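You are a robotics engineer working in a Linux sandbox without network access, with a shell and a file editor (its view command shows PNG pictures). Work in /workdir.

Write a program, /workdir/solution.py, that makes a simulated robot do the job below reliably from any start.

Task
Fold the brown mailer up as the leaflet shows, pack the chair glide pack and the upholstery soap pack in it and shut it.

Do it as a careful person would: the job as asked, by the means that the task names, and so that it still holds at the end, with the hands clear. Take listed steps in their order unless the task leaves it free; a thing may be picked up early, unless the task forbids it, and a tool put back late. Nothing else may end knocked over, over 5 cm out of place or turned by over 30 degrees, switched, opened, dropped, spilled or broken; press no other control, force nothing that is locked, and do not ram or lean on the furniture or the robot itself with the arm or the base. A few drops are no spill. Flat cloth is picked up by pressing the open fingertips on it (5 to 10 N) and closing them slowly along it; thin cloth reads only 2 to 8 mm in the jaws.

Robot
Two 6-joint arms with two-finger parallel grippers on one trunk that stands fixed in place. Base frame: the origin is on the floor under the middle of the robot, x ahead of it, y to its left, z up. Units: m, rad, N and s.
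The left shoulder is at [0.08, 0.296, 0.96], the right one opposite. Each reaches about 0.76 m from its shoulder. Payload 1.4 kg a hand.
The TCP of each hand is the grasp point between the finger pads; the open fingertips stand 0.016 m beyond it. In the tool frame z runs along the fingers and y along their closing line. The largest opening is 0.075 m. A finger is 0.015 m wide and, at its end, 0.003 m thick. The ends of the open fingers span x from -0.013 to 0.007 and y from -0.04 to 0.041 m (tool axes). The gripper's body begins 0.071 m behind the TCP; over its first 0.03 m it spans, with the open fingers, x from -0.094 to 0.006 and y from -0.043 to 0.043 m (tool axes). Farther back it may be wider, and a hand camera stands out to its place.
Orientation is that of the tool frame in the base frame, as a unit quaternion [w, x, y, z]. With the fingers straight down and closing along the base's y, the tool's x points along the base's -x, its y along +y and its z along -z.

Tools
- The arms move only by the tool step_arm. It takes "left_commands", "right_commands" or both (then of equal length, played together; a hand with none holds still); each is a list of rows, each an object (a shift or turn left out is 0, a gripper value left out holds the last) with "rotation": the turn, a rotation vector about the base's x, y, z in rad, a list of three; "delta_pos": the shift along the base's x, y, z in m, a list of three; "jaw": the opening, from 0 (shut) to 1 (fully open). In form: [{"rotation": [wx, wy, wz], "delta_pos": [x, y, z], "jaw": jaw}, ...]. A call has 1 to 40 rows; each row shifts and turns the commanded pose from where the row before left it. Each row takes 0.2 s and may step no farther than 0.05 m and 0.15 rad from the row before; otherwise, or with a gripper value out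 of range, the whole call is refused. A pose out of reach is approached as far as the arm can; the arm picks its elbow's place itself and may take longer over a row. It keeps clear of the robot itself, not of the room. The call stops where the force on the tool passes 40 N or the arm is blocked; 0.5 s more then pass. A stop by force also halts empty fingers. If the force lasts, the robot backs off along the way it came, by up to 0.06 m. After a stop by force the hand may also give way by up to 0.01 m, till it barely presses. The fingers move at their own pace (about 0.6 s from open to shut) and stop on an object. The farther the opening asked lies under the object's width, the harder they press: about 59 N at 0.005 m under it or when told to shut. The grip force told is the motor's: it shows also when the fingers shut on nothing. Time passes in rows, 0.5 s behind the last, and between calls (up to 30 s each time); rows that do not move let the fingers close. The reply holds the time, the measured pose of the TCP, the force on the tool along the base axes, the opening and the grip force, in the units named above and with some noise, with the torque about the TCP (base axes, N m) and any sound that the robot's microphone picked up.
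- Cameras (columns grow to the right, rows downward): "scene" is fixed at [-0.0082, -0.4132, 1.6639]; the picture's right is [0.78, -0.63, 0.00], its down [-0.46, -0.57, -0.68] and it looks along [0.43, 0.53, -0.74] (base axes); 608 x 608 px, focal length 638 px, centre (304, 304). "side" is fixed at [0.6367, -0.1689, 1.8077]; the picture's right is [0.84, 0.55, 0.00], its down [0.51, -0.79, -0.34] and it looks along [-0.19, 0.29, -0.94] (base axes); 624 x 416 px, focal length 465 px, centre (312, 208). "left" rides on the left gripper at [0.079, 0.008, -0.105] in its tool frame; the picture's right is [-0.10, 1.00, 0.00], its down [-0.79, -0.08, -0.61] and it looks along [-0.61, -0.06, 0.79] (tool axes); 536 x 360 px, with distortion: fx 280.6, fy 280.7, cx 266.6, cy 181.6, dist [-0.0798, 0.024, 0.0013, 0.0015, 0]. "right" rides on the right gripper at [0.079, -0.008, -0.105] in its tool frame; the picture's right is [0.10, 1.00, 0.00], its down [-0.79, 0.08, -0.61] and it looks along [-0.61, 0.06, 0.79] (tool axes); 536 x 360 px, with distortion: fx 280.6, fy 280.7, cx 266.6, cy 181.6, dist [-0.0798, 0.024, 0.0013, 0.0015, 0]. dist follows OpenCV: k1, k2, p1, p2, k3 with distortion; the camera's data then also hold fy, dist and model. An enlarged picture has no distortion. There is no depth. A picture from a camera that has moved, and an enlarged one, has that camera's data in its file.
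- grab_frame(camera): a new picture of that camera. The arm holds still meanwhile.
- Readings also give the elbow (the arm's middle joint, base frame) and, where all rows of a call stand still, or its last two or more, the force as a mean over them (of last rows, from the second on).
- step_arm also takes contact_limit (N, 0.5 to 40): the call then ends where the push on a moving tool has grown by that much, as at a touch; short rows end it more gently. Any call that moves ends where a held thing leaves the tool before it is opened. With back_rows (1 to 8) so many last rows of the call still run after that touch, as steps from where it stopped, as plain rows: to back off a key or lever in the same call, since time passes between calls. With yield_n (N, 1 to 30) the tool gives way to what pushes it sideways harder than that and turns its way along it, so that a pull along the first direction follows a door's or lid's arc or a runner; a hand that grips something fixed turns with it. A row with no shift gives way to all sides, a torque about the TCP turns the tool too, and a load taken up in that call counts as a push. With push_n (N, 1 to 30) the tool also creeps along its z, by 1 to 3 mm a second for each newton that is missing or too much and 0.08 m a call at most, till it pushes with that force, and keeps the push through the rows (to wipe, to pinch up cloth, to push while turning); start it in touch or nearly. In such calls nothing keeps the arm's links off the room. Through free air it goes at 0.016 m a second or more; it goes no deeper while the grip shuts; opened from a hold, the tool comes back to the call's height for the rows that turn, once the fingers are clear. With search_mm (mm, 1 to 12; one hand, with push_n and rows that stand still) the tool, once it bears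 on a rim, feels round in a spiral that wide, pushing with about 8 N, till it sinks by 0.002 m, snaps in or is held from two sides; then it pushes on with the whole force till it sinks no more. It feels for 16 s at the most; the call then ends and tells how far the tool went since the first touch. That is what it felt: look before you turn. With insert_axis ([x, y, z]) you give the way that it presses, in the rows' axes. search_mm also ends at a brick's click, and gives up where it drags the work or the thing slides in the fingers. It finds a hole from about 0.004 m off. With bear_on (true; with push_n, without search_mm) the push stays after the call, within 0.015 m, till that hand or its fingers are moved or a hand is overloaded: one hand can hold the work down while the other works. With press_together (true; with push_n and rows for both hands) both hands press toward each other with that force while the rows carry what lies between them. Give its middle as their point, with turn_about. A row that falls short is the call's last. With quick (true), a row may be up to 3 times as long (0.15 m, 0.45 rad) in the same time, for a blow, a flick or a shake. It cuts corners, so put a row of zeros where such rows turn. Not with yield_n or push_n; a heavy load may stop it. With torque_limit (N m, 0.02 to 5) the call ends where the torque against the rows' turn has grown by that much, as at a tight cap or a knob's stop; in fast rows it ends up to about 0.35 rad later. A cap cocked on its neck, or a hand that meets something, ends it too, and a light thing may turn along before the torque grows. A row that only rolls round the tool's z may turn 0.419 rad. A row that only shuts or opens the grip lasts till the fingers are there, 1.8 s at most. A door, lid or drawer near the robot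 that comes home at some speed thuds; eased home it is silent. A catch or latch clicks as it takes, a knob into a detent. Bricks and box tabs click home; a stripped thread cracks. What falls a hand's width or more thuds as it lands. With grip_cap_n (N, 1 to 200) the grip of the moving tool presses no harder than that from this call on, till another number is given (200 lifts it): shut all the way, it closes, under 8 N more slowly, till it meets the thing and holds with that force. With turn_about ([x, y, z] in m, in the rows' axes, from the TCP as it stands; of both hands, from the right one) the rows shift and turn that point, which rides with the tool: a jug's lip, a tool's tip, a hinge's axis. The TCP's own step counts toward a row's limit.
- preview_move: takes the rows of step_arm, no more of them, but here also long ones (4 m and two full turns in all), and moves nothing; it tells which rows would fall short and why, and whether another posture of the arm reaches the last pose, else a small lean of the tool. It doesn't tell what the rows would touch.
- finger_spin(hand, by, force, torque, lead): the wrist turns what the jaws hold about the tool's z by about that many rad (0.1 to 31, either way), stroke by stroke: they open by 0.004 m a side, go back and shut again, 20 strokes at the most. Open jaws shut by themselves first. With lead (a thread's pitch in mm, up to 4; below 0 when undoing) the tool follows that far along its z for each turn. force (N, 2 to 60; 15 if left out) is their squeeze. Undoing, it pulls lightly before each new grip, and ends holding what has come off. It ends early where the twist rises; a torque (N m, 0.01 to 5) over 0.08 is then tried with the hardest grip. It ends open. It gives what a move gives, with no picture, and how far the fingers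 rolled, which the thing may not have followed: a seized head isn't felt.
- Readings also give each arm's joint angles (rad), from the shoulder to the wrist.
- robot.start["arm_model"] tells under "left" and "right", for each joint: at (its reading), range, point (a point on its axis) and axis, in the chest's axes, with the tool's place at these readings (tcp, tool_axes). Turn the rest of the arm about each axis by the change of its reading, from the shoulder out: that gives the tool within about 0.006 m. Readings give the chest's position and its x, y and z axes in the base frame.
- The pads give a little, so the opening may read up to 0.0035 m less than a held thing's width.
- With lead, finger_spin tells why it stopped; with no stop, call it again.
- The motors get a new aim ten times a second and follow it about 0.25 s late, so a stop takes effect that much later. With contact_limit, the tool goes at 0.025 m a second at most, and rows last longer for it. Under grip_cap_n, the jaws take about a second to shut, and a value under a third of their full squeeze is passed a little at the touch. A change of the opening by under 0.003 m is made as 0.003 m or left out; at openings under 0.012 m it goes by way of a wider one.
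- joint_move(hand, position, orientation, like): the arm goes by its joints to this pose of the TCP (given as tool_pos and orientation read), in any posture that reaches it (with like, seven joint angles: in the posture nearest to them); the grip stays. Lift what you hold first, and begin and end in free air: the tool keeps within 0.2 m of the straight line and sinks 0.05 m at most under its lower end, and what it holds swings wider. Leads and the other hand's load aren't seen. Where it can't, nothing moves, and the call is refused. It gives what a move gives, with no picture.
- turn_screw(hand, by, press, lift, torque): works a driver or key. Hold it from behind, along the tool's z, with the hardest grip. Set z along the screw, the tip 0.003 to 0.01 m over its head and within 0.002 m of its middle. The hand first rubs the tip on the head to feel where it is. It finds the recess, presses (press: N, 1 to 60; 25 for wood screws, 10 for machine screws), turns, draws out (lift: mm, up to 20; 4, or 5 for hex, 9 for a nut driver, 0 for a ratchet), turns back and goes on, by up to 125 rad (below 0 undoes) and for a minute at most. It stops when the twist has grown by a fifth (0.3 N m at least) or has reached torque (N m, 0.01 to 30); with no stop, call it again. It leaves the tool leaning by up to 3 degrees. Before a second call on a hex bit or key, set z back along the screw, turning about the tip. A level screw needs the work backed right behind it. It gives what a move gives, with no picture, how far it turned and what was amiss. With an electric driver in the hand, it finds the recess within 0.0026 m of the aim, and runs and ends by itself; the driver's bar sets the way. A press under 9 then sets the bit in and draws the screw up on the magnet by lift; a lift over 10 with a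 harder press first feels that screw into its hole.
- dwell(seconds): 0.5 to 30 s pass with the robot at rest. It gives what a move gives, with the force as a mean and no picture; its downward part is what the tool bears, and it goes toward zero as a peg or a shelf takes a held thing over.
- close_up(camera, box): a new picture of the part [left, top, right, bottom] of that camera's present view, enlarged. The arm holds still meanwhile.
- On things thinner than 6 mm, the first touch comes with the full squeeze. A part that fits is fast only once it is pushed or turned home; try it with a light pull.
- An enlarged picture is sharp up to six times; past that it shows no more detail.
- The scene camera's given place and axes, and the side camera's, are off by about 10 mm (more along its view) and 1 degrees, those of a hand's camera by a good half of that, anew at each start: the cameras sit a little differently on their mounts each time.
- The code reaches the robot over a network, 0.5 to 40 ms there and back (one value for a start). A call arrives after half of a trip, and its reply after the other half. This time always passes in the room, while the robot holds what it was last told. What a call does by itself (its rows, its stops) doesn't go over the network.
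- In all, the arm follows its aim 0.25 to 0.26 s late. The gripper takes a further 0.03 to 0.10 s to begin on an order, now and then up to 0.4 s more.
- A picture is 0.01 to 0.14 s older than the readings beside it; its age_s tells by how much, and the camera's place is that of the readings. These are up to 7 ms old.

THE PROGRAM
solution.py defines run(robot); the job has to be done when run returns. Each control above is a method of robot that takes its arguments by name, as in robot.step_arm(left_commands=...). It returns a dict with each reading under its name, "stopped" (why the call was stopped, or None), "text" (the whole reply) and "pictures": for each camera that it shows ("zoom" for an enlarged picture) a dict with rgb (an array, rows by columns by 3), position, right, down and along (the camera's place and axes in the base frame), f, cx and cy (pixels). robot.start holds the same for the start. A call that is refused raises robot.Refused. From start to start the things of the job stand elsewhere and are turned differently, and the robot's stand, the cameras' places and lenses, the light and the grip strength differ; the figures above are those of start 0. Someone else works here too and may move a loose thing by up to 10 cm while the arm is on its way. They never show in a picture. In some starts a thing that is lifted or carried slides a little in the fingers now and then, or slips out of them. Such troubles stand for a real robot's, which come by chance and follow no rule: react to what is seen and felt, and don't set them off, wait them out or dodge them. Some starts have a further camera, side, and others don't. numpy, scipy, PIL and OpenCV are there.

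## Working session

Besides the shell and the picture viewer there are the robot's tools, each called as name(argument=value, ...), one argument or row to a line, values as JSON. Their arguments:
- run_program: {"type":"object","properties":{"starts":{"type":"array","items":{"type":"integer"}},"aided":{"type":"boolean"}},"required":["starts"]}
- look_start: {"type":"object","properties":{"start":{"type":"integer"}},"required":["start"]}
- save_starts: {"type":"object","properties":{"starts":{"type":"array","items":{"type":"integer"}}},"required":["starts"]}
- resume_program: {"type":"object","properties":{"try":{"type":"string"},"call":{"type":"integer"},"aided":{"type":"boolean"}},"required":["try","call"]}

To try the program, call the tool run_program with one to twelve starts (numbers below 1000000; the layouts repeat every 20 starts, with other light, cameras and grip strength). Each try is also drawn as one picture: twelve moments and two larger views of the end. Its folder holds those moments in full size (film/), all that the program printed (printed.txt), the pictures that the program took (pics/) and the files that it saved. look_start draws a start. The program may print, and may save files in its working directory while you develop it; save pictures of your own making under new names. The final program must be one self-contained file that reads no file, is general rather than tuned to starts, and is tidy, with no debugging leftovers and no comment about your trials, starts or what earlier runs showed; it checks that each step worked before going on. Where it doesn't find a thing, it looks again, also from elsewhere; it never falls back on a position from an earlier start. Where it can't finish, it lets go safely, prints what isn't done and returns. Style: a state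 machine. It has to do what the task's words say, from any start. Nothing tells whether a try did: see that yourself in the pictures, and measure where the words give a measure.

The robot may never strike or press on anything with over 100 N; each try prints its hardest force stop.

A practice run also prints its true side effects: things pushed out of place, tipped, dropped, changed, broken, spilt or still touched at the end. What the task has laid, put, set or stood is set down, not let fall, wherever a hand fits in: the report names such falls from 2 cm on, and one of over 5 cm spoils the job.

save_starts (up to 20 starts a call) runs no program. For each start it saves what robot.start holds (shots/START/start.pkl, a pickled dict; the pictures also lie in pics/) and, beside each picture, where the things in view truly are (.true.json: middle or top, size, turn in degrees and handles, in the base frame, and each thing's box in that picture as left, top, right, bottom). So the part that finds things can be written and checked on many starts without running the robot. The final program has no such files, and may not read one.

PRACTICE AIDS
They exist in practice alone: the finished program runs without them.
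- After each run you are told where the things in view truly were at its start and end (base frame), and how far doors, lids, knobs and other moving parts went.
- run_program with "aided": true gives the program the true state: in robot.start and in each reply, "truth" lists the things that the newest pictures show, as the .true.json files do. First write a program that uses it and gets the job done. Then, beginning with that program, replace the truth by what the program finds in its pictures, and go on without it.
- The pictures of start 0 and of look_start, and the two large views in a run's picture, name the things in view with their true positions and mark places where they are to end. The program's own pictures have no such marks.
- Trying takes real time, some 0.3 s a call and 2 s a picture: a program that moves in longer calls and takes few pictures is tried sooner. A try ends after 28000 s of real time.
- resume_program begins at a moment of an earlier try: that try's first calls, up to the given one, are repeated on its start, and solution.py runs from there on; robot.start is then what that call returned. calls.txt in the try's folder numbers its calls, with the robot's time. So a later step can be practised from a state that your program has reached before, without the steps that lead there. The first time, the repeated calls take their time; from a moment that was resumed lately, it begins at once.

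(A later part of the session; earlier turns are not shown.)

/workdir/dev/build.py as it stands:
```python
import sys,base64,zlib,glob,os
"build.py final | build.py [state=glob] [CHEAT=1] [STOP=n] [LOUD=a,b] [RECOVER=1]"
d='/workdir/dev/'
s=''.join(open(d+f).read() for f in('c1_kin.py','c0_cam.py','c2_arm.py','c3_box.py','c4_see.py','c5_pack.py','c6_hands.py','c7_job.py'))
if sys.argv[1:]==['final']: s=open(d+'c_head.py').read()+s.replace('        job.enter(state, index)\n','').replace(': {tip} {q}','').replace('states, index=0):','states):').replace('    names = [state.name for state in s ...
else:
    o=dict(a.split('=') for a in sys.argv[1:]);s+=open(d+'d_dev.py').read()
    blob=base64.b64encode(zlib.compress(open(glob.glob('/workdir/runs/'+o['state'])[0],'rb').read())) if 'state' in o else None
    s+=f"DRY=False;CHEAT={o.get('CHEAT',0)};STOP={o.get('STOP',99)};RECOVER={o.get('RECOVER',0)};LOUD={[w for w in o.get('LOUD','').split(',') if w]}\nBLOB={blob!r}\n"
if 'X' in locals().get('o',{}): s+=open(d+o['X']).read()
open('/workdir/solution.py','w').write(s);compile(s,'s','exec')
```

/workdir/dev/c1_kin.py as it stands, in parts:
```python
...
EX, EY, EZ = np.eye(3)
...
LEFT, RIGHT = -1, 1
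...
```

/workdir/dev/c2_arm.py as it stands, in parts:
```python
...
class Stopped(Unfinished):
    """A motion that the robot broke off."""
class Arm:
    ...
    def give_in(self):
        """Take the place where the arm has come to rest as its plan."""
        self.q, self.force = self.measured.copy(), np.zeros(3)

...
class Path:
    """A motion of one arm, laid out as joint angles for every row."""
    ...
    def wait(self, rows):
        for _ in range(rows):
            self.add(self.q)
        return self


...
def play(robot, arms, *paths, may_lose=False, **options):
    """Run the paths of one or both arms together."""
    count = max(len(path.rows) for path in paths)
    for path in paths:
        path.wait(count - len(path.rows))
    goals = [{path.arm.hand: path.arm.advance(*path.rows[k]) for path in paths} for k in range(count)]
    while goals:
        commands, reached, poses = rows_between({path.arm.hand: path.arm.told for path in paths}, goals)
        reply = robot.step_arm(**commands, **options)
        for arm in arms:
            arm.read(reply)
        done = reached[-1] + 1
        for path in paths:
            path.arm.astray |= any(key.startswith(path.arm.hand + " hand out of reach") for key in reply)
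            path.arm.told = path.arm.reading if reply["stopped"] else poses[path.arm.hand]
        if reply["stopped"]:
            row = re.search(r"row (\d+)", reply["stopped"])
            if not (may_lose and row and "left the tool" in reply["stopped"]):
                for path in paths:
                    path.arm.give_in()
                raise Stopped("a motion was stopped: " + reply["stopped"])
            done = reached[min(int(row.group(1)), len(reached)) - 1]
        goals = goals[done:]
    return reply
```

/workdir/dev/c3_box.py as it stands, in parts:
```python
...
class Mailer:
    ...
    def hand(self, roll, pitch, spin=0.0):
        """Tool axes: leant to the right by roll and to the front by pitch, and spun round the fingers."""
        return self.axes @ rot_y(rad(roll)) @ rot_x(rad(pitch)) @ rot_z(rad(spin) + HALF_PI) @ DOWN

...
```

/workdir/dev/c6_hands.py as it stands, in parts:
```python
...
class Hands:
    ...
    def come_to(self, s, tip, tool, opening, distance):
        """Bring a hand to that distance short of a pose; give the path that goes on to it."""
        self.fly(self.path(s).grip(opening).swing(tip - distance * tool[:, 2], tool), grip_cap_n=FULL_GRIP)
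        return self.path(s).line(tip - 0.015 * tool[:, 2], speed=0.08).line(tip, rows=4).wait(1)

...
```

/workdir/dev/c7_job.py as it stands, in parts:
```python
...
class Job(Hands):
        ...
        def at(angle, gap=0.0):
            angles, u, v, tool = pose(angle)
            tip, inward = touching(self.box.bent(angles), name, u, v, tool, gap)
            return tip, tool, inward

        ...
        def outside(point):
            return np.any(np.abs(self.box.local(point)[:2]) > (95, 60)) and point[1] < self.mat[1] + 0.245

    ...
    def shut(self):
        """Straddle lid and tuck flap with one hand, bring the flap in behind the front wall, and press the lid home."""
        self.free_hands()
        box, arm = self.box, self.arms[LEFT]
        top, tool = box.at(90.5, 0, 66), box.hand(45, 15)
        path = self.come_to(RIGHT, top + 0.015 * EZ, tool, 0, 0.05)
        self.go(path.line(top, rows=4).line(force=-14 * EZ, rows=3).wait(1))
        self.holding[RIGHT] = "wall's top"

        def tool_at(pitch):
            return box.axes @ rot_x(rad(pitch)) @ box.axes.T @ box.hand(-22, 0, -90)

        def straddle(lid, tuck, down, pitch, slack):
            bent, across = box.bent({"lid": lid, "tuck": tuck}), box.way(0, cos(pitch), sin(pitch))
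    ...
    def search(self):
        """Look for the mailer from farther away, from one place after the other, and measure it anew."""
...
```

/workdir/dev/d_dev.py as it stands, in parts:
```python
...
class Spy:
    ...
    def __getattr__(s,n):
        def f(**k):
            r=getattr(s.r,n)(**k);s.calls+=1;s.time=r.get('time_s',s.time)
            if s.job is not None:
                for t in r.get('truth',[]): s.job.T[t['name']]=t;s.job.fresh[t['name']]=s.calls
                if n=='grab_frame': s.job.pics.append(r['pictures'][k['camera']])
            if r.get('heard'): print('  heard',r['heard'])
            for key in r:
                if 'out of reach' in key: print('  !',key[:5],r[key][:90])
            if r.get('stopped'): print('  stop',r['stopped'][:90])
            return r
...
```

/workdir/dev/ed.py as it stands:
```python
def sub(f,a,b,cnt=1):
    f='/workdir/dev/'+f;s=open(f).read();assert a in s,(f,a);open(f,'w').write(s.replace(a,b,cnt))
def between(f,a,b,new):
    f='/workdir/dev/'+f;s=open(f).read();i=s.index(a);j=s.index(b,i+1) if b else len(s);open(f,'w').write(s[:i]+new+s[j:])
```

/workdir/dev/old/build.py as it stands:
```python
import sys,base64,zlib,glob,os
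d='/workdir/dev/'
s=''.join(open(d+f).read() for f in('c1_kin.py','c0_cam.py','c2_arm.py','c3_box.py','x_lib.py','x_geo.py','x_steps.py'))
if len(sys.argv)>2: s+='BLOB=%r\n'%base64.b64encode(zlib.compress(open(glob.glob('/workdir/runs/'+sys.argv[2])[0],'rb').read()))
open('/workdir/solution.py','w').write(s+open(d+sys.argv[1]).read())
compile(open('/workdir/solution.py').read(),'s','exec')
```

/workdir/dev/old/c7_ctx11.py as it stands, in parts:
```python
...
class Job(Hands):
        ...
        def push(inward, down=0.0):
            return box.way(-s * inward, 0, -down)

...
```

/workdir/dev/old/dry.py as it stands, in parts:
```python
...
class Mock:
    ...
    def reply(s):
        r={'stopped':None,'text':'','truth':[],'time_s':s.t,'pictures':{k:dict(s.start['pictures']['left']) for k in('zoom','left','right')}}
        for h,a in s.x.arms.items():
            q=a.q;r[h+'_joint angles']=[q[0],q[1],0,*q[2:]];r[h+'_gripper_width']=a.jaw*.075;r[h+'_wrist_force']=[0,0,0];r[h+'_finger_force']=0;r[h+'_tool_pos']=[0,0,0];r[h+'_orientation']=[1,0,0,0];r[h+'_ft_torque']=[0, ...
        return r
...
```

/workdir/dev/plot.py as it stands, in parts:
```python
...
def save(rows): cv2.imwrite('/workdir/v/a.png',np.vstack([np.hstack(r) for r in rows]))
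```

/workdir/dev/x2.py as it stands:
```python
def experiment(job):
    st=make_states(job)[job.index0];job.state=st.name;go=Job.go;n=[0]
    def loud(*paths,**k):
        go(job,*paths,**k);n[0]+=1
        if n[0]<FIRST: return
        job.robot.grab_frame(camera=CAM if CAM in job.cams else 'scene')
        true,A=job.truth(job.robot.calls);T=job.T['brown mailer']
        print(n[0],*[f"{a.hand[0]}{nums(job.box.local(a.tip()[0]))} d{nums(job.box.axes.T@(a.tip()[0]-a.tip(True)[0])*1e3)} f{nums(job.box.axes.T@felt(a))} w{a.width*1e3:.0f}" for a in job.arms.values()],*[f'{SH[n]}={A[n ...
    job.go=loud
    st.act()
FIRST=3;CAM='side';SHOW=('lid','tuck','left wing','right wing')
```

resume_program(
  try="095_start23",
  call=350,
  aided=true,
)

```text
start 23: the program crashed; ended at 1185 s after 73 calls; force stops 0; side effects: mailer right roll is still touched; picture: runs/098_start23/film.png
truly, at the start (base frame, m): brown mailer middle [0.337, 0.144, 0.741], turned -59.0 degrees; chair glide pack middle [0.479, -0.332, 0.749], turned -25.0 degrees; brown mailer inside top [0.34, 0.146, 0.743], turned -59.0 degrees; upholstery soap pack middle [0.568, -0.197, 0.749], turned -113.0 degrees; brown mailer front wall middle [0.262, 0.098, 0.741], turned to 0.0 degrees (shut 90.0, open 0.0); brown mailer left front ear middle [0.203, 0.197, 0.741], turned to -0.0 degrees (shut 90.0, open 0.0); brown mailer right front ear middle [0.323, 0.001, 0.741], turned to -0.0 degrees (shut 90.0, open 0.0); brown mailer left outer wall middle [0.271, 0.251, 0.741], turned to -0.0 degrees (shut 90.0, open 0.0); brown mailer right outer wall middle [0.402, 0.037, 0.741], turned to -0.0 degrees (shut 90.0, open 0.0); brown mailer left wall top middle [0.253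, 0.28, 0.741], turned to 0.0 degrees (shut 90.0, open 0.0); brown mailer back wall middle [0.412, 0.19, 0.741], turned to -0.0 degrees (shut 90.0, open 0.0); white tray middle [0.285, -0.285, 0.752], turned -90.0 degrees; brown mailer right wall top middle [0.42, 0.008, 0.741], turned to 0.0 degrees (shut 90.0, open 0.0); brown mailer left inner wall middle [0.235, 0.31, 0.741], turned to 0.0 degrees (shut 90.0, open 0.0); brown mailer left back ear middle [0.351, 0.287, 0.741], turned to 0.0 degrees (shut 90.0, open 0.0); brown mailer right back ear middle [0.471, 0.091, 0.741], turned to 0.0 degrees (shut 90.0, open 0.0)
truly, at the end (base frame, m): brown mailer middle [0.38, -0.112, 0.784], turned -76.0 degrees; brown mailer right wall top middle [0.413, -0.173, 0.869], turned to 93.3 degrees (shut 90.0, open 0.0); brown mailer right lid wing middle [0.407, -0.174, 0.843], turned to 90.1 degrees (shut 90.0, open 0.0); brown mailer right outer wall middle [0.408, -0.187, 0.842], turned to 89.6 degrees (shut 90.0, open 0.0); brown mailer right inner wall middle [0.406, -0.18, 0.839], turned to 86.0 degrees (shut 90.0, open 0.0); brown mailer right front ear middle [0.376, -0.189, 0.847], turned to 89.9 degrees (shut 90.0, open 0.0); brown mailer lid middle [0.392, -0.09, 0.84], turned to 91.5 degrees (shut 90.0, open 0.0); brown mailer tuck flap middle [0.335, -0.109, 0.826], turned to 88.1 degrees (shut 90.0, open 0.0); brown mailer front wall middle [0.332, -0.109, 0.827], turned to 89.5 degrees (shut 90.0, open 0.0); brown mailer back wall middle [0.439, -0.092, 0.799], turned to 90.9 degrees (shut 90.0, open 0.0); brown mailer left lid wing middle [0.369, -0.022, 0.793], turned to 89.1 degrees (shut 90.0, open 0.0); brown mailer left wall top middle [0.371, -0.006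, 0.815], turned to 84.8 degrees (shut 90.0, open 0.0); brown mailer left inner wall middle [0.366, -0.02, 0.788], turned to 94.5 degrees (shut 90.0, open 0.0); brown mailer left outer wall middle [0.364, -0.014, 0.785], turned to 89.6 degrees (shut 90.0, open 0.0); teal lint roller middle [0.4, 0.405, 0.832], turned -90.0 degrees; white tray middle [0.285, -0.285, 0.752], turned -90.0 degrees
truly, parts that move: brown mailer front wall turns from 90 (shut) to 0 (open) degrees: 0 at the start, 0 to 91.2 on the way, 89.5 at the end; brown mailer left front ear turns from 90 (shut) to 0 (open) degrees: -0 at the start, -0 to 156.7 on the way, 89.5 at the end; brown mailer right front ear turns from 90 (shut) to 0 (open) degrees: -0 at the start, -0 to 164.3 on the way, 89.9 at the end; brown mailer left outer wall turns from 90 (shut) to 0 (open) degrees: -0 at the start, -0.1 to 90.2 on the way, 89.6 at the end; brown mailer right outer wall turns from 90 (shut) to 0 (open) degrees: -0 at the start, -0.1 to 90.5 on the way, 89.6 at the end; brown mailer left wall top turns from 90 (shut) to 0 (open) degrees: 0 at the start, 0 to 157.1 on the way, 84.8 at the end; brown mailer back wall turns from 90 (shut) to 0 (open) degrees: -0 at the start, -0.4 to 140 on the way, 90.9 at the end; brown mailer right wall top turns from 90 (shut) to 0 (open) degrees: 0 at the start, 0 to 157.1 on the way, 93.3 at the end
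(-0,1,0) f(1,-1,-13) w0 L=81 T=97 lw=89 rw=90 (1,-0) z1 0
25 l(-1,-26,71) d(-4,-17,-12) f(-0,-1,-2) w62 r(90,0,66) d(-0,0,-0) f(1,-1,-13) w0 L=82 T=97 lw=89 rw=90 (1,-0) z1 0
26 l(-3,-33,72) d(-6,-19,-15) f(-0,-1,-1) w68 r(90,0,66) d(-0,0,-0) f(1,-1,-13) w0 L=82 T=97 lw=89 rw=90 (1,-0) z1 0
27 l(-3,-40,76) d(-8,-21,-14) f(-0,-1,-1) w72 r(90,0,66) d(-0,0,-0) f(1,-1,-13) w0 L=82 T=97 lw=89 rw=90 (1,-0) z1 0
28 l(-3,-38,75) d(-10,-15,-12) f(1,1,-1) w72 r(90,0,66) d(-0,0,-0) f(1,-1,-13) w0 L=82 T=97 lw=89 rw=90 (1,-0) z1 0
29 l(-1,-36,73) d(-9,-10,-7) f(1,1,-3) w72 r(90,0,66) d(-0,0,-0) f(1,-1,-13) w0 L=84 T=95 lw=89 rw=90 (1,-0) z1 0
30 l(-1,-37,67) d(-9,-7,-6) f(1,1,-3) w72 r(90,0,66) d(-0,0,-0) f(1,-1,-13) w0 L=90 T=90 lw=89 rw=90 (1,-0) z1 0
31 l(-1,-37,64) d(-10,-7,-9) f(1,0,-3) w72 r(90,0,66) d(-0,0,-0) f(1,-1,-13) w0 L=92 T=88 lw=89 rw=90 (1,-0) z1 0
32 l(9,-27,162) d(0,3,-1) f(0,-1,0) w72 r(91,1,65) d(0,1,-1) f(1,-1,-12) w0 L=92 T=88 lw=89 rw=90 (1,-0) z1 0
33 l(7,-29,162) d(-2,1,-1) f(1,-0,-0) w72 r(110,-4,102) d(0,4,-3) f(1,-1,2) w0 L=92 T=88 lw=89 rw=90 (33,-11) z21 10
34 l(7,-29,162) d(-2,1,-1) f(1,-0,-0) w72 r(195,-18,133) d(-0,2,-2) f(0,-0,1) w0 L=92 T=88 lw=89 rw=90 (135,-48) z44 23
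35 l(-194,-23,133) d(1,-3,-2) f(-0,0,1) w0 r(195,-18,134) d(-0,2,-1) f(-0,-0,1) w0 L=92 T=88 lw=89 rw=90 (136,-49) z44 23
  look79 LOST  | err(-124,75)y-11.4 tilt23 L:92 rt:93 ri:86
Traceback (most recent call last):
  File "solution.py", line 2076, in run
    if 'experiment' in globals(): return experiment(job)
                                         ~~~~~~~~~~^^^^^
  File "solution.py", line 2093, in experiment
    st.act()
    ~~~~~~^^
  File "solution.py", line 1869, in shut
    self.check("lid")
    ~~~~~~~~~~^^^^^^^
  File "solution.py", line 1270, in check
    self.look(moved, self.held_creases())
    ~~~~~~~~~^^^^^^^^^^^^^^^^^^^^^^^^^^^^
  File "solution.py", line 1143, in look
    self.box = self.measure(views, moved, fixed)
               ~~~~~~~~~~~~^^^^^^^^^^^^^^^^^^^^^
  File "solution.py", line 2045, in measure
    if got is None: raise Unfinished('the mailer was not seen where it should be')
                    ^^^^^^^^^^^^^^^^^^^^^^^^^^^^^^^^^^^^^^^^^^^^^^^^^^^^^^^^^^^^^^
<run_path>.Unfinished: the mailer was not seen where it should be
```

```bash
cd /workdir/runs/098_start23; head -26 printed.txt | cut -c1-170; ls pics | tail -8; python3 - <<'E'
from PIL import Image
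import glob
fs=sorted(glob.glob('pics/*.png'))
sel=[f for f in fs if 'right' in f or 'left' in f][-2:]+[f for f in fs if 'side' in f or 'scene' in f][-4:-1]
print(sel)
m=Image.new('RGB',(1600,1000))
for k,f in enumerate(sel):
    i=Image.open(f)
    if k<2: m.paste(i.resize((800,537)),(k*800,0))
    else: i.thumbnail((533,460));m.paste(i,((k-2)*533,540))
m.save('/workdir/v/a.png')
E
```

```text
3 l(-194,-20,136) d(1,-0,1) f(0,-0,-1) w0 r(194,-22,135) d(-1,-0,0) f(0,0,0) w0 lw=86 rw=90 (2,1) z1 0
  look78 489/618 moved(1,2)y-0.6  | err(-1,0)y-0.4 
4 l(-195,-24,136) d(1,-0,1) f(0,-0,-1) w0 r(124,-13,115) d(-1,-0,0) f(1,-0,0) w0 L=-1 T=54 lw=86 rw=90 (1,-0) z1 0
5 l(-196,-24,136) d(0,0,1) f(0,-0,-1) w0 r(91,0,66) d(1,0,-0) f(1,-1,-13) w0 L=-1 T=54 lw=86 rw=90 (1,-0) z1 0
6 l(-3,55,227) d(-3,0,-0) f(-0,-0,-1) w51 r(91,0,66) d(0,0,-0) f(1,-1,-13) w0 L=-1 T=54 lw=86 rw=90 (1,-0) z1 0
7 l(-3,40,198) d(-3,-1,2) f(0,0,-2) w55 r(91,0,66) d(0,0,-0) f(1,-1,-13) w0 L=2 T=68 lw=86 rw=90 (1,-0) z1 0
8 l(-4,29,185) d(-6,-1,0) f(1,0,-2) w58 r(91,-0,66) d(0,-0,-0) f(1,-1,-13) w0 L=6 T=78 lw=86 rw=90 (1,-0) z1 0
9 l(-4,21,175) d(-8,0,0) f(1,-0,-3) w61 r(91,0,66) d(0,0,0) f(1,-1,-13) w0 L=10 T=86 lw=86 rw=90 (1,-0) z1 0
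10 l(-3,13,165) d(-10,2,-0) f(1,0,-3) w61 r(91,0,66) d(0,0,0) f(1,-1,-13) w0 L=15 T=90 lw=86 rw=90 (1,-0) z1 0
11 l(-2,2,153) d(-11,1,-2) f(1,0,-3) w58 r(91,0,66) d(0,0,0) f(1,-1,-13) w0 L=20 T=94 lw=86 rw=90 (1,-0) z1 0
12 l(0,-6,146) d(-10,-1,0) f(2,1,-4) w58 r(91,0,66) d(0,0,0) f(1,-1,-13) w0 L=25 T=95 lw=86 rw=90 (1,-0) z1 0
13 l(1,-9,136) d(-9,-2,1) f(2,1,-5) w55 r(91,0,66) d(0,0,0) f(1,-1,-13) w0 L=28 T=100 lw=86 rw=90 (1,-0) z1 0
14 l(1,-11,126) d(-9,-1,0) f(2,1,-4) w54 r(91,0,66) d(0,0,0) f(1,-1,-13) w0 L=33 T=106 lw=87 rw=90 (1,-0) z1 0
15 l(2,-11,116) d(-8,2,0) f(1,1,-5) w51 r(91,0,66) d(0,0,0) f(1,-1,-13) w0 L=38 T=113 lw=87 rw=90 (1,-0) z1 0
16 l(2,-11,109) d(-6,3,-1) f(1,-0,-5) w53 r(90,0,66) d(-0,0,0) f(1,-1,-13) w0 L=42 T=115 lw=88 rw=90 (1,-0) z1 0
17 l(2,-13,105) d(-5,2,0) f(1,-0,-5) w53 r(91,0,66) d(0,0,-0) f(1,-1,-13) w0 L=46 T=115 lw=88 rw=90 (1,-0) z1 0
18 l(2,-16,100) d(-4,-2,2) f(1,-0,-6) w54 r(91,0,66) d(0,0,-0) f(1,-1,-13) w0 L=52 T=113 lw=88 rw=90 (1,-0) z1 0
19 l(1,-19,93) d(-4,-6,0) f(1,0,-6) w54 r(91,0,66) d(0,0,-0) f(1,-1,-13) w0 L=59 T=110 lw=88 rw=90 (1,-0) z1 0
20 l(1,-22,89) d(-4,-13,-1) f(1,1,-7) w57 r(91,0,66) d(0,0,-0) f(1,-1,-13) w0 L=64 T=105 lw=88 rw=90 (1,-0) z1 0
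21 l(-0,-22,85) d(-4,-18,-2) f(1,1,-7) w57 r(91,0,66) d(0,0,-0) f(1,-1,-13) w0 L=69 T=103 lw=89 rw=90 (1,-0) z1 0
22 l(-1,-24,76) d(-5,-23,-10) f(0,1,-5) w57 r(91,0,66) d(0,0,-0) f(1,-1,-13) w0 L=78 T=99 lw=89 rw=90 (1,-0) z1 0
23 l(-1,-25,73) d(-6,-27,-14) f(0,1,-3) w58 r(90,1,66) d(-0,1,0) f(1,-1,-13) w0 L=80 T=98 lw=89 rw=90 (1,-0) z1 0
24 l(-1,-25,71) d(-6,-29,-16) f(-0,1,-2) w58 r(90,1,66) d(-0,1,0) f(1,-1,-13) w0 L=81 T=97 lw=89 rw=90 (1,-0) z1 0
25 l(-1,-26,71) d(-4,-17,-12) f(-0,-1,-2) w62 r(90,0,66) d(-0,0,-0) f(1,-1,-13) w0 L=82 T=97 lw=89 rw=90 (1,-0) z1 0
26 l(-3,-33,72) d(-6,-19,-15) f(-0,-1,-1) w68 r(90,0,66) d(-0,0,-0) f(1,-1,-13) w0 L=82 T=97 lw=89 rw=90 (1,-0) z1 0
27 l(-3,-40,76) d(-8,-21,-14) f(-0,-1,-1) w72 r(90,0,66) d(-0,0,-0) f(1,-1,-13) w0 L=82 T=97 lw=89 rw=90 (1,-0) z1 0
474_side.json
474_side.png
476_side.json
476_side.png
477_left.json
477_left.png
478_right.json
478_right.png
['pics/477_left.png', 'pics/478_right.png', 'pics/470_side.png', 'pics/472_side.png', 'pics/474_side.png']
```

View /workdir/v/a.png

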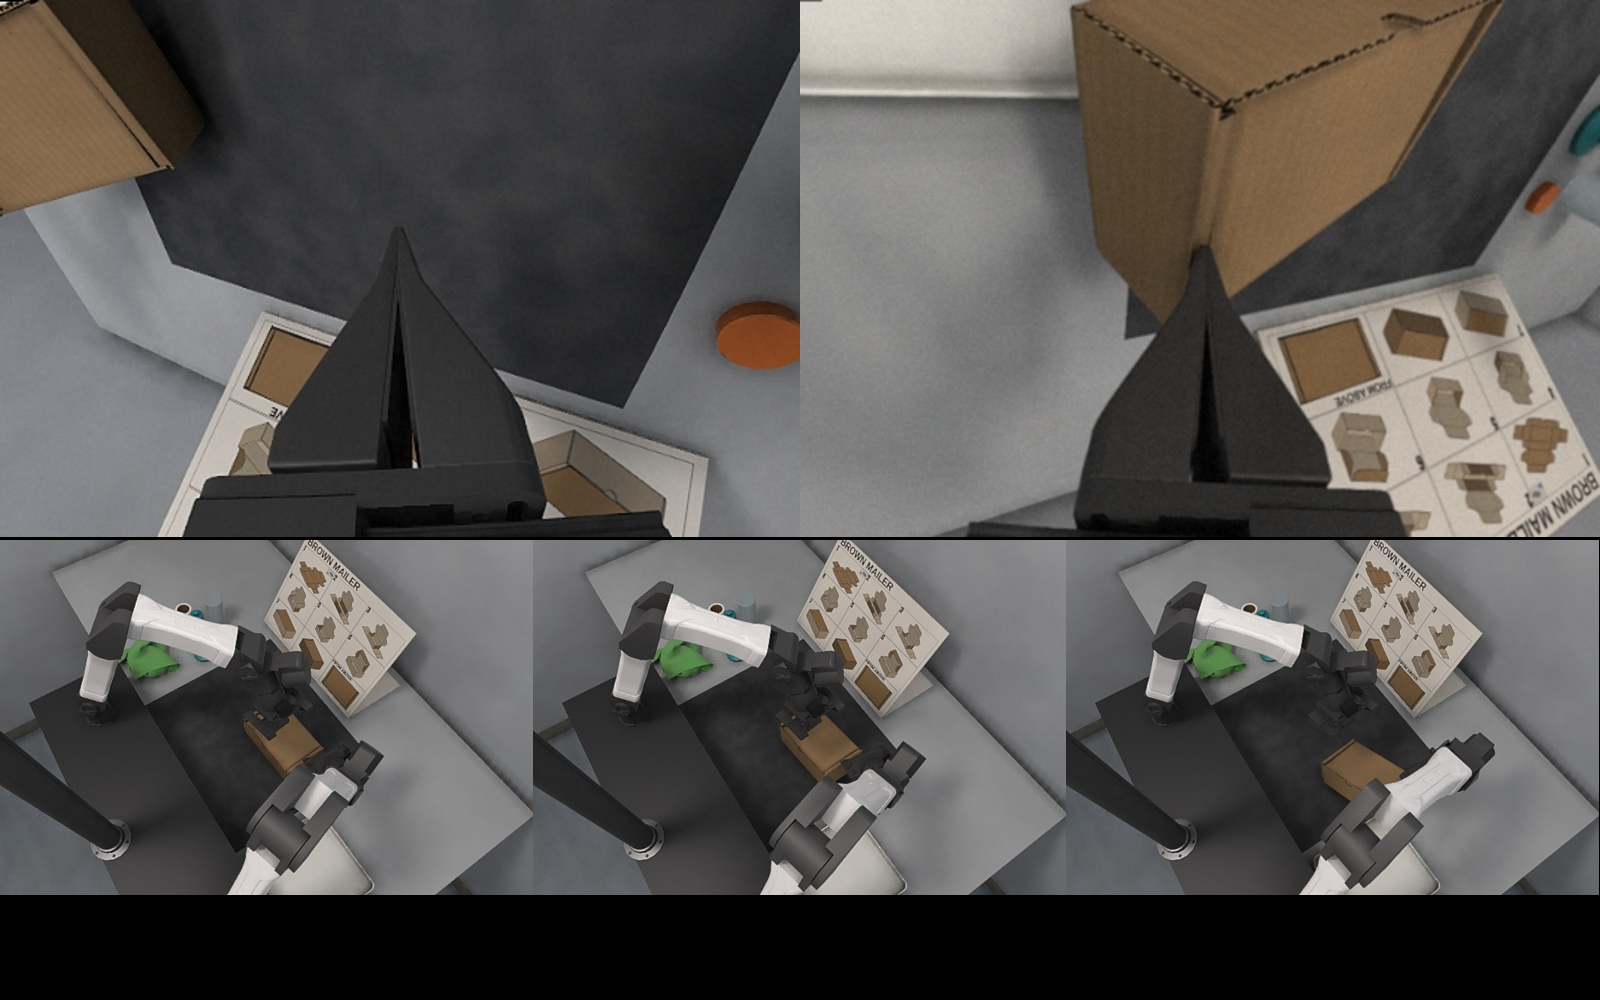

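```bash
cd /workdir/dev; python3 - <<'E'
from ed import *
sub('c7_job.py','''        top, tool = box.at(90.5, 0, 66), box.hand(45, 15)
        path = self.come_to(RIGHT, top + 0.015 * EZ, tool, 0, 0.05)''','''        # One finger of the right hand bears on the side wall, clear of the lid; the other hangs outside.
        top, tool = box.at(96, 0, 60.5), box.hand(45, 15)
        path = self.come_to(RIGHT, top + 0.015 * EZ, tool, 16, 0.05)''')
E
python3 build.py state='095_start34/343.state' X=x2.py
```

```text
(no output)
```

resume_program(
  try="095_start34",
  call=343,
  aided=true,
)

```text
start 34: the program crashed; ended at 1174 s after 75 calls; force stops 0; side effects: mailer lid is still touched; mailer flap is still touched; picture: runs/099_start34/film.png
truly, at the start (base frame, m): brown mailer middle [0.314, 0.233, 0.741], turned -125.0 degrees; chair glide pack middle [0.588, -0.175, 0.749], turned 80.0 degrees; brown mailer inside top [0.318, 0.231, 0.743], turned -125.0 degrees; upholstery soap pack middle [0.453, -0.119, 0.749], turned 110.0 degrees; brown mailer front wall middle [0.242, 0.283, 0.741], turned to 0.0 degrees (shut 90.0, open 0.0); brown mailer back wall middle [0.387, 0.182, 0.741], turned to -0.0 degrees (shut 90.0, open 0.0); brown mailer left outer wall middle [0.386, 0.335, 0.741], turned to -0.0 degrees (shut 90.0, open 0.0); brown mailer left front ear middle [0.309, 0.377, 0.741], turned to -0.0 degrees (shut 90.0, open 0.0); brown mailer right outer wall middle [0.243, 0.13, 0.741], turned to -0.0 degrees (shut 90.0, open 0.0); brown mailer right front ear middle [0.177, 0.188, 0.741], turned to -0.0 degrees (shut 90.0, open 0.0); brown mailer left back ear middle [0.451, 0.277, 0.741], turned to 0.0 degrees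 (shut 90.0, open 0.0); brown mailer left wall top middle [0.406, 0.364, 0.741], turned to 0.0 degrees (shut 90.0, open 0.0); brown mailer right back ear middle [0.319, 0.089, 0.741], turned to 0.0 degrees (shut 90.0, open 0.0); brown mailer right wall top middle [0.223, 0.102, 0.741], turned to 0.0 degrees (shut 90.0, open 0.0); brown mailer left inner wall middle [0.426, 0.392, 0.741], turned to 0.0 degrees (shut 90.0, open 0.0); brown mailer lid middle [0.457, 0.133, 0.741], turned to -0.0 degrees (shut 90.0, open 0.0)
truly, at the end (base frame, m): brown mailer middle [0.412, 0.257, 0.792], turned 0.0 degrees; chair glide pack middle [0.374, 0.273, 0.794], turned 98.0 degrees; brown mailer inside top [0.412, 0.261, 0.79], turned 0.0 degrees; upholstery soap pack middle [0.438, 0.276, 0.783], turned 97.0 degrees; brown mailer tuck flap middle [0.423, 0.379, 0.906], turned to 71.8 degrees (shut 90.0, open 0.0); brown mailer lid middle [0.416, 0.37, 0.838], turned to 17.7 degrees (shut 90.0, open 0.0); brown mailer left lid wing middle [0.335, 0.35, 0.858], turned to 88.0 degrees (shut 90.0, open 0.0); brown mailer left wall top middle [0.326, 0.304, 0.842], turned to 86.0 degrees (shut 90.0, open 0.0); brown mailer right lid wing middle [0.499, 0.35, 0.843], turned to 90.3 degrees (shut 90.0, open 0.0); brown mailer back wall middle [0.41, 0.318, 0.771], turned to 89.8 degrees (shut 90.0, open 0.0); brown mailer left inner wall middle [0.328, 0.281, 0.821], turned to 93.4 degrees (shut 90.0, open 0.0); brown mailer front wall middle [0.418, 0.242, 0.855], turned to 89.5 degrees (shut 90.0, open 0.0); brown mailer left outer wall middle [0.321, 0.281, 0.822], turned to 89.6 degrees (shut 90.0, open 0.0); brown mailer right wall top middle [0.506, 0.304, 0.825], turned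 to 91.6 degrees (shut 90.0, open 0.0); brown mailer left front ear middle [0.326, 0.258, 0.844], turned to 89.5 degrees (shut 90.0, open 0.0); brown mailer right inner wall middle [0.5, 0.281, 0.805], turned to 87.7 degrees (shut 90.0, open 0.0)
truly, parts that move: brown mailer front wall turns from 90 (shut) to 0 (open) degrees: 0 at the start, 0 to 91.2 on the way, 89.5 at the end; brown mailer back wall turns from 90 (shut) to 0 (open) degrees: -0 at the start, -0.4 to 140 on the way, 89.8 at the end; brown mailer left outer wall turns from 90 (shut) to 0 (open) degrees: -0 at the start, -0.1 to 89.9 on the way, 89.6 at the end; brown mailer left front ear turns from 90 (shut) to 0 (open) degrees: -0 at the start, -0 to 165.9 on the way, 89.5 at the end; brown mailer right outer wall turns from 90 (shut) to 0 (open) degrees: -0 at the start, -0.7 to 90.5 on the way, 89.6 at the end; brown mailer right front ear turns from 90 (shut) to 0 (open) degrees: -0 at the start, -0 to 159.4 on the way, 89.5 at the end; brown mailer left back ear turns from 90 (shut) to 0 (open) degrees: 0 at the start, -8 to 158.4 on the way, 89.5 at the end; brown mailer left wall top turns from 90 (shut) to 0 (open) degrees: 0 at the start, -0.3 to 156.7 on the way, 86 at the end
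87 rw=90 (1,-34) z11 9
25 l(3,-6,88) d(14,28,25) f(0,-1,-11) w63 r(93,7,68) d(-3,7,8) f(1,-1,-15) w16 L=37 T=90 lw=87 rw=93 (1,-32) z15 14
26 l(4,-8,87) d(16,43,30) f(0,-4,-11) w68 r(93,8,68) d(-3,8,8) f(1,-1,-15) w16 L=38 T=90 lw=87 rw=92 (-0,-32) z16 15
27 l(4,-10,87) d(19,51,35) f(1,-4,-13) w73 r(93,8,68) d(-3,8,8) f(1,-1,-15) w16 L=37 T=90 lw=87 rw=92 (-0,-32) z17 16
28 l(4,-8,87) d(21,58,39) f(1,-2,-13) w73 r(93,8,69) d(-3,8,8) f(1,-1,-15) w16 L=39 T=90 lw=87 rw=92 (-1,-33) z18 18
29 l(4,-3,83) d(23,64,40) f(0,-3,-12) w72 r(92,10,70) d(-4,10,10) f(2,-1,-15) w16 L=47 T=90 lw=88 rw=92 (-2,-32) z23 22
30 l(4,-4,81) d(24,63,43) f(0,-2,-15) w72 r(92,10,70) d(-4,10,10) f(2,-1,-15) w16 L=48 T=90 lw=88 rw=92 (-2,-32) z23 22
31 l(4,-6,80) d(24,62,42) f(0,-2,-15) w72 r(92,10,70) d(-4,10,10) f(1,-1,-15) w16 L=48 T=90 lw=88 rw=92 (-2,-32) z23 22
32 l(-16,-68,127) d(5,-0,-1) f(-1,-0,1) w72 r(94,6,68) d(-2,6,8) f(0,-0,-15) w16 L=20 T=60 lw=88 rw=90 (-18,-71) z1 0
33 l(-17,-71,127) d(3,-3,-1) f(-1,0,1) w72 r(77,32,181) d(-43,41,76) f(4,0,-9) w16 L=21 T=60 lw=88 rw=90 (-18,-71) z1 0
34 l(-17,-71,127) d(3,-3,-1) f(-1,1,1) w72 r(153,13,208) d(-42,33,73) f(-1,3,-13) w0 L=21 T=60 lw=88 rw=90 (-18,-71) z1 0
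35 l(-195,-18,133) d(0,2,-2) f(-0,-1,-0) w50 r(153,14,208) d(-42,34,73) f(-1,3,-13) w0 L=18 T=72 lw=88 rw=90 (-88,-10) z52 48
  look70 LOST  | err(12,-87)y-88.4 tilt48 L:18 T:72 rt:92
Traceback (most recent call last):
  File "solution.py", line 2077, in run
    if 'experiment' in globals(): return experiment(job)
                                         ~~~~~~~~~~^^^^^
  File "solution.py", line 2094, in experiment
    st.act()
    ~~~~~~^^
  File "solution.py", line 1870, in shut
    self.check("lid")
    ~~~~~~~~~~^^^^^^^
  File "solution.py", line 1270, in check
    self.look(moved, self.held_creases())
    ~~~~~~~~~^^^^^^^^^^^^^^^^^^^^^^^^^^^^
  File "solution.py", line 1143, in look
    self.box = self.measure(views, moved, fixed)
               ~~~~~~~~~~~~^^^^^^^^^^^^^^^^^^^^^
  File "solution.py", line 2046, in measure
    if got is None: raise Unfinished('the mailer was not seen where it should be')
                    ^^^^^^^^^^^^^^^^^^^^^^^^^^^^^^^^^^^^^^^^^^^^^^^^^^^^^^^^^^^^^^
<run_path>.Unfinished: the mailer was not seen where it should be
```

```bash
cd /workdir/runs/099_start34; cut -c1-170 printed.txt | head -40; ls pics | tail -3
```

```text
3 l(-194,-21,135) d(1,-1,0) f(0,-0,-1) w0 r(193,-21,137) d(-2,2,2) f(-0,-0,0) w0 lw=83 rw=90 (1,2) z1 0
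  look69 533/646 moved(1,2)y-0.8  | err(-1,-0)y0.6 
4 l(-195,-25,135) d(0,-0,-0) f(0,-0,-1) w0 r(132,-12,108) d(2,1,-1) f(-0,0,0) w16 L=-1 lw=83 rw=90 (1,0) z1 0
5 l(-195,-25,135) d(0,-0,0) f(0,-0,-1) w0 r(98,1,59) d(2,1,-1) f(0,-0,-13) w17 L=-1 lw=83 rw=90 (1,0) z1 0
6 l(-3,52,224) d(-3,-2,-1) f(0,-0,-0) w53 r(98,0,58) d(2,0,-3) f(0,-0,-13) w17 L=-1 T=57 lw=83 rw=90 (1,0) z1 0
7 l(-4,37,195) d(-4,-4,0) f(0,1,-1) w56 r(98,0,58) d(2,0,-3) f(1,-0,-13) w17 L=3 T=74 lw=83 rw=90 (1,0) z1 0
8 l(-3,29,185) d(-5,-3,-1) f(1,0,-2) w59 r(98,0,58) d(2,0,-2) f(1,-0,-13) w17 L=6 T=80 lw=83 rw=90 (1,0) z1 0
9 l(-3,20,176) d(-8,-2,0) f(1,1,-2) w59 r(98,0,58) d(2,0,-2) f(1,-0,-13) w17 L=9 T=86 lw=83 rw=90 (1,0) z1 0
10 l(-1,14,167) d(-7,1,1) f(1,0,-3) w59 r(98,0,58) d(2,0,-2) f(1,-0,-13) w17 L=12 T=92 lw=83 rw=90 (1,0) z1 0
11 l(1,5,154) d(-6,1,-0) f(1,0,-2) w59 r(98,0,58) d(2,0,-2) f(1,-0,-13) w17 L=15 T=100 lw=83 rw=90 (1,0) z1 0
  stop stopped in row 4 (left hand): the held thing left the tool; the commanded pose is now the 
12 l(1,10,150) d(-5,14,6) f(1,-1,-4) w58 r(97,2,63) d(1,2,2) f(-0,-0,-14) w16 L=10 T=100 lw=83 rw=90 (1,0) z1 0
13 l(2,8,148) d(-3,24,16) f(2,-1,-8) w57 r(97,2,63) d(1,2,2) f(-0,-0,-14) w16 L=11 T=102 lw=83 rw=90 (1,0) z1 0
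14 l(2,7,139) d(-2,37,25) f(2,-1,-11) w55 r(97,2,63) d(1,2,2) f(-0,-0,-14) w16 L=13 T=110 lw=83 rw=90 (1,0) z1 0
  stop stopped in row 4 (left hand): the held thing left the tool; the commanded pose is now the 
15 l(5,-0,116) d(2,39,18) f(1,-3,-8) w52 r(97,3,63) d(1,3,3) f(-0,-0,-14) w16 L=16 T=120 lw=83 rw=90 (3,-11) z1 0
16 l(5,-11,102) d(5,28,10) f(0,-3,-5) w54 r(97,3,63) d(1,3,3) f(-0,-0,-14) w16 L=8 T=87 lw=83 rw=90 (3,-32) z1 0
17 l(4,-12,101) d(7,26,11) f(0,-3,-5) w54 r(97,3,63) d(1,3,3) f(-0,-0,-14) w16 L=8 T=88 lw=83 rw=90 (3,-33) z1 0
18 l(4,-12,100) d(9,26,14) f(0,-3,-7) w54 r(97,3,63) d(1,3,3) f(-0,-0,-14) w16 L=8 T=91 lw=83 rw=90 (3,-33) z1 0
19 l(3,-14,100) d(11,24,18) f(1,-2,-10) w54 r(97,2,63) d(1,2,3) f(-0,0,-15) w16 L=9 T=91 lw=83 rw=90 (2,-34) z2 0
20 l(4,-16,98) d(14,22,24) f(1,0,-14) w57 r(97,2,63) d(1,2,3) f(-0,0,-15) w16 L=11 T=91 lw=83 rw=90 (1,-35) z2 0
21 l(4,-4,97) d(16,32,31) f(1,-0,-15) w58 r(97,2,63) d(1,2,3) f(-0,0,-15) w16 L=11 T=99 lw=83 rw=90 (1,-35) z3 2
22 l(4,-7,96) d(18,33,37) f(2,2,-19) w58 r(97,2,64) d(1,2,3) f(-0,-0,-15) w16 L=13 T=99 lw=83 rw=90 (1,-35) z2 0
23 l(4,-9,94) d(21,34,39) f(2,3,-19) w58 r(97,2,64) d(1,2,3) f(-0,-0,-15) w16 L=19 T=98 lw=83 rw=90 (1,-34) z3 2
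24 l(4,-13,87) d(23,32,35) f(1,1,-16) w58 r(94,6,66) d(-2,6,6) f(0,-1,-15) w16 L=36 T=91 lw=87 rw=90 (1,-34) z11 9
25 l(3,-6,88) d(14,28,25) f(0,-1,-11) w63 r(93,7,68) d(-3,7,8) f(1,-1,-15) w16 L=37 T=90 lw=87 rw=93 (1,-32) z15 14
26 l(4,-8,87) d(16,43,30) f(0,-4,-11) w68 r(93,8,68) d(-3,8,8) f(1,-1,-15) w16 L=38 T=90 lw=87 rw=92 (-0,-32) z16 15
27 l(4,-10,87) d(19,51,35) f(1,-4,-13) w73 r(93,8,68) d(-3,8,8) f(1,-1,-15) w16 L=37 T=90 lw=87 rw=92 (-0,-32) z17 16
28 l(4,-8,87) d(21,58,39) f(1,-2,-13) w73 r(93,8,69) d(-3,8,8) f(1,-1,-15) w16 L=39 T=90 lw=87 rw=92 (-1,-33) z18 18
29 l(4,-3,83) d(23,64,40) f(0,-3,-12) w72 r(92,10,70) d(-4,10,10) f(2,-1,-15) w16 L=47 T=90 lw=88 rw=92 (-2,-32) z23 22
30 l(4,-4,81) d(24,63,43) f(0,-2,-15) w72 r(92,10,70) d(-4,10,10) f(2,-1,-15) w16 L=48 T=90 lw=88 rw=92 (-2,-32) z23 22
31 l(4,-6,80) d(24,62,42) f(0,-2,-15) w72 r(92,10,70) d(-4,10,10) f(1,-1,-15) w16 L=48 T=90 lw=88 rw=92 (-2,-32) z23 22
32 l(-16,-68,127) d(5,-0,-1) f(-1,-0,1) w72 r(94,6,68) d(-2,6,8) f(0,-0,-15) w16 L=20 T=60 lw=88 rw=90 (-18,-71) z1 0
33 l(-17,-71,127) d(3,-3,-1) f(-1,0,1) w72 r(77,32,181) d(-43,41,76) f(4,0,-9) w16 L=21 T=60 lw=88 rw=90 (-18,-71) z1 0
34 l(-17,-71,127) d(3,-3,-1) f(-1,1,1) w72 r(153,13,208) d(-42,33,73) f(-1,3,-13) w0 L=21 T=60 lw=88 rw=90 (-18,-71) z1 0
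35 l(-195,-18,133) d(0,2,-2) f(-0,-1,-0) w50 r(153,14,208) d(-42,34,73) f(-1,3,-13) w0 L=18 T=72 lw=88 rw=90 (-88,-10) z52 48
  look70 LOST  | err(12,-87)y-88.4 tilt48 L:18 T:72 rt:92
Traceback (most recent call last):
469_left.png
470_right.json
470_right.png
```

```bash
cd /workdir/runs; grep -h "left the tool" 099_start34/* 2>/dev/null | cut -c1-400 | head; grep -l "left the tool" */printed.txt | wc -l; grep -h "left the tool" 08*/printed.txt 09*/printed.txt | wc -l; tail -5 099_start34/calls.txt | cut -c1-200
```

```text
  stop stopped in row 4 (left hand): the held thing left the tool; the commanded pose is now the 
  stop stopped in row 4 (left hand): the held thing left the tool; the commanded pose is now the 
            if not (may_lose and row and "left the tool" in reply["stopped"]):
16
23
414 1169.2 s grab_frame
415 1174.0 s step_arm
416 1174.0 s grab_frame
417 1174.0 s grab_frame
418 1174.1 s grab_frame
```

```bash
cd /workdir/dev; python3 - <<'E'
from ed import *
between('c2_arm.py','        done = reached[-1] + 1\n',None,'''        for path in paths:
            path.arm.astray |= any(key.startswith(path.arm.hand + " hand out of reach") for key in reply)
            path.arm.told = poses[path.arm.hand]
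        if not reply["stopped"]:
            goals = goals[reached[-1] + 1:]
            continue
        # A stop takes the aim of both arms back to where they are, and with it their push.
        for arm in arms:
            arm.told = arm.reading
        row = re.search(r"row (\\d+)", reply["stopped"])
        if not (may_lose and row and "left the tool" in reply["stopped"]):
            for arm in arms:
                arm.give_in()
            raise Stopped("a motion was stopped: " + reply["stopped"])
        for arm in arms:
            if arm.hand not in poses:
                play(robot, arms, Path(arm).wait(2), may_lose=True)
        goals = goals[reached[min(int(row.group(1)), len(reached)) - 1]:]
    return reply


''')
sub('d_dev.py',"r['stopped'][:90]","r['stopped'][:200]")
E
tail -42 c2_arm.py; python3 build.py state='095_start34/343.state' X=x2.py
```

```text
            break
        for hand, (shift, rotation) in steps.items():
            row = {"delta_pos": (shift / cuts).tolist(), "rotation": (rotation / cuts).tolist(),
                   "jaw": float(goal[hand][2])}
            commands[hand + "_commands"] += [row] * cuts
            poses[hand] = goal[hand][:2]
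        reached += [k] * cuts
    return commands, reached, poses


def play(robot, arms, *paths, may_lose=False, **options):
    """Run the paths of one or both arms together."""
    count = max(len(path.rows) for path in paths)
    for path in paths:
        path.wait(count - len(path.rows))
    goals = [{path.arm.hand: path.arm.advance(*path.rows[k]) for path in paths} for k in range(count)]
    while goals:
        commands, reached, poses = rows_between({path.arm.hand: path.arm.told for path in paths}, goals)
        reply = robot.step_arm(**commands, **options)
        for arm in arms:
            arm.read(reply)
        for path in paths:
            path.arm.astray |= any(key.startswith(path.arm.hand + " hand out of reach") for key in reply)
            path.arm.told = poses[path.arm.hand]
        if not reply["stopped"]:
            goals = goals[reached[-1] + 1:]
            continue
        # A stop takes the aim of both arms back to where they are, and with it their push.
        for arm in arms:
            arm.told = arm.reading
        row = re.search(r"row (\d+)", reply["stopped"])
        if not (may_lose and row and "left the tool" in reply["stopped"]):
            for arm in arms:
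                arm.give_in()
            raise Stopped("a motion was stopped: " + reply["stopped"])
        for arm in arms:
            if arm.hand not in poses:
                play(robot, arms, Path(arm).wait(2), may_lose=True)
        goals = goals[reached[min(int(row.group(1)), len(reached)) - 1]:]
    return reply
```

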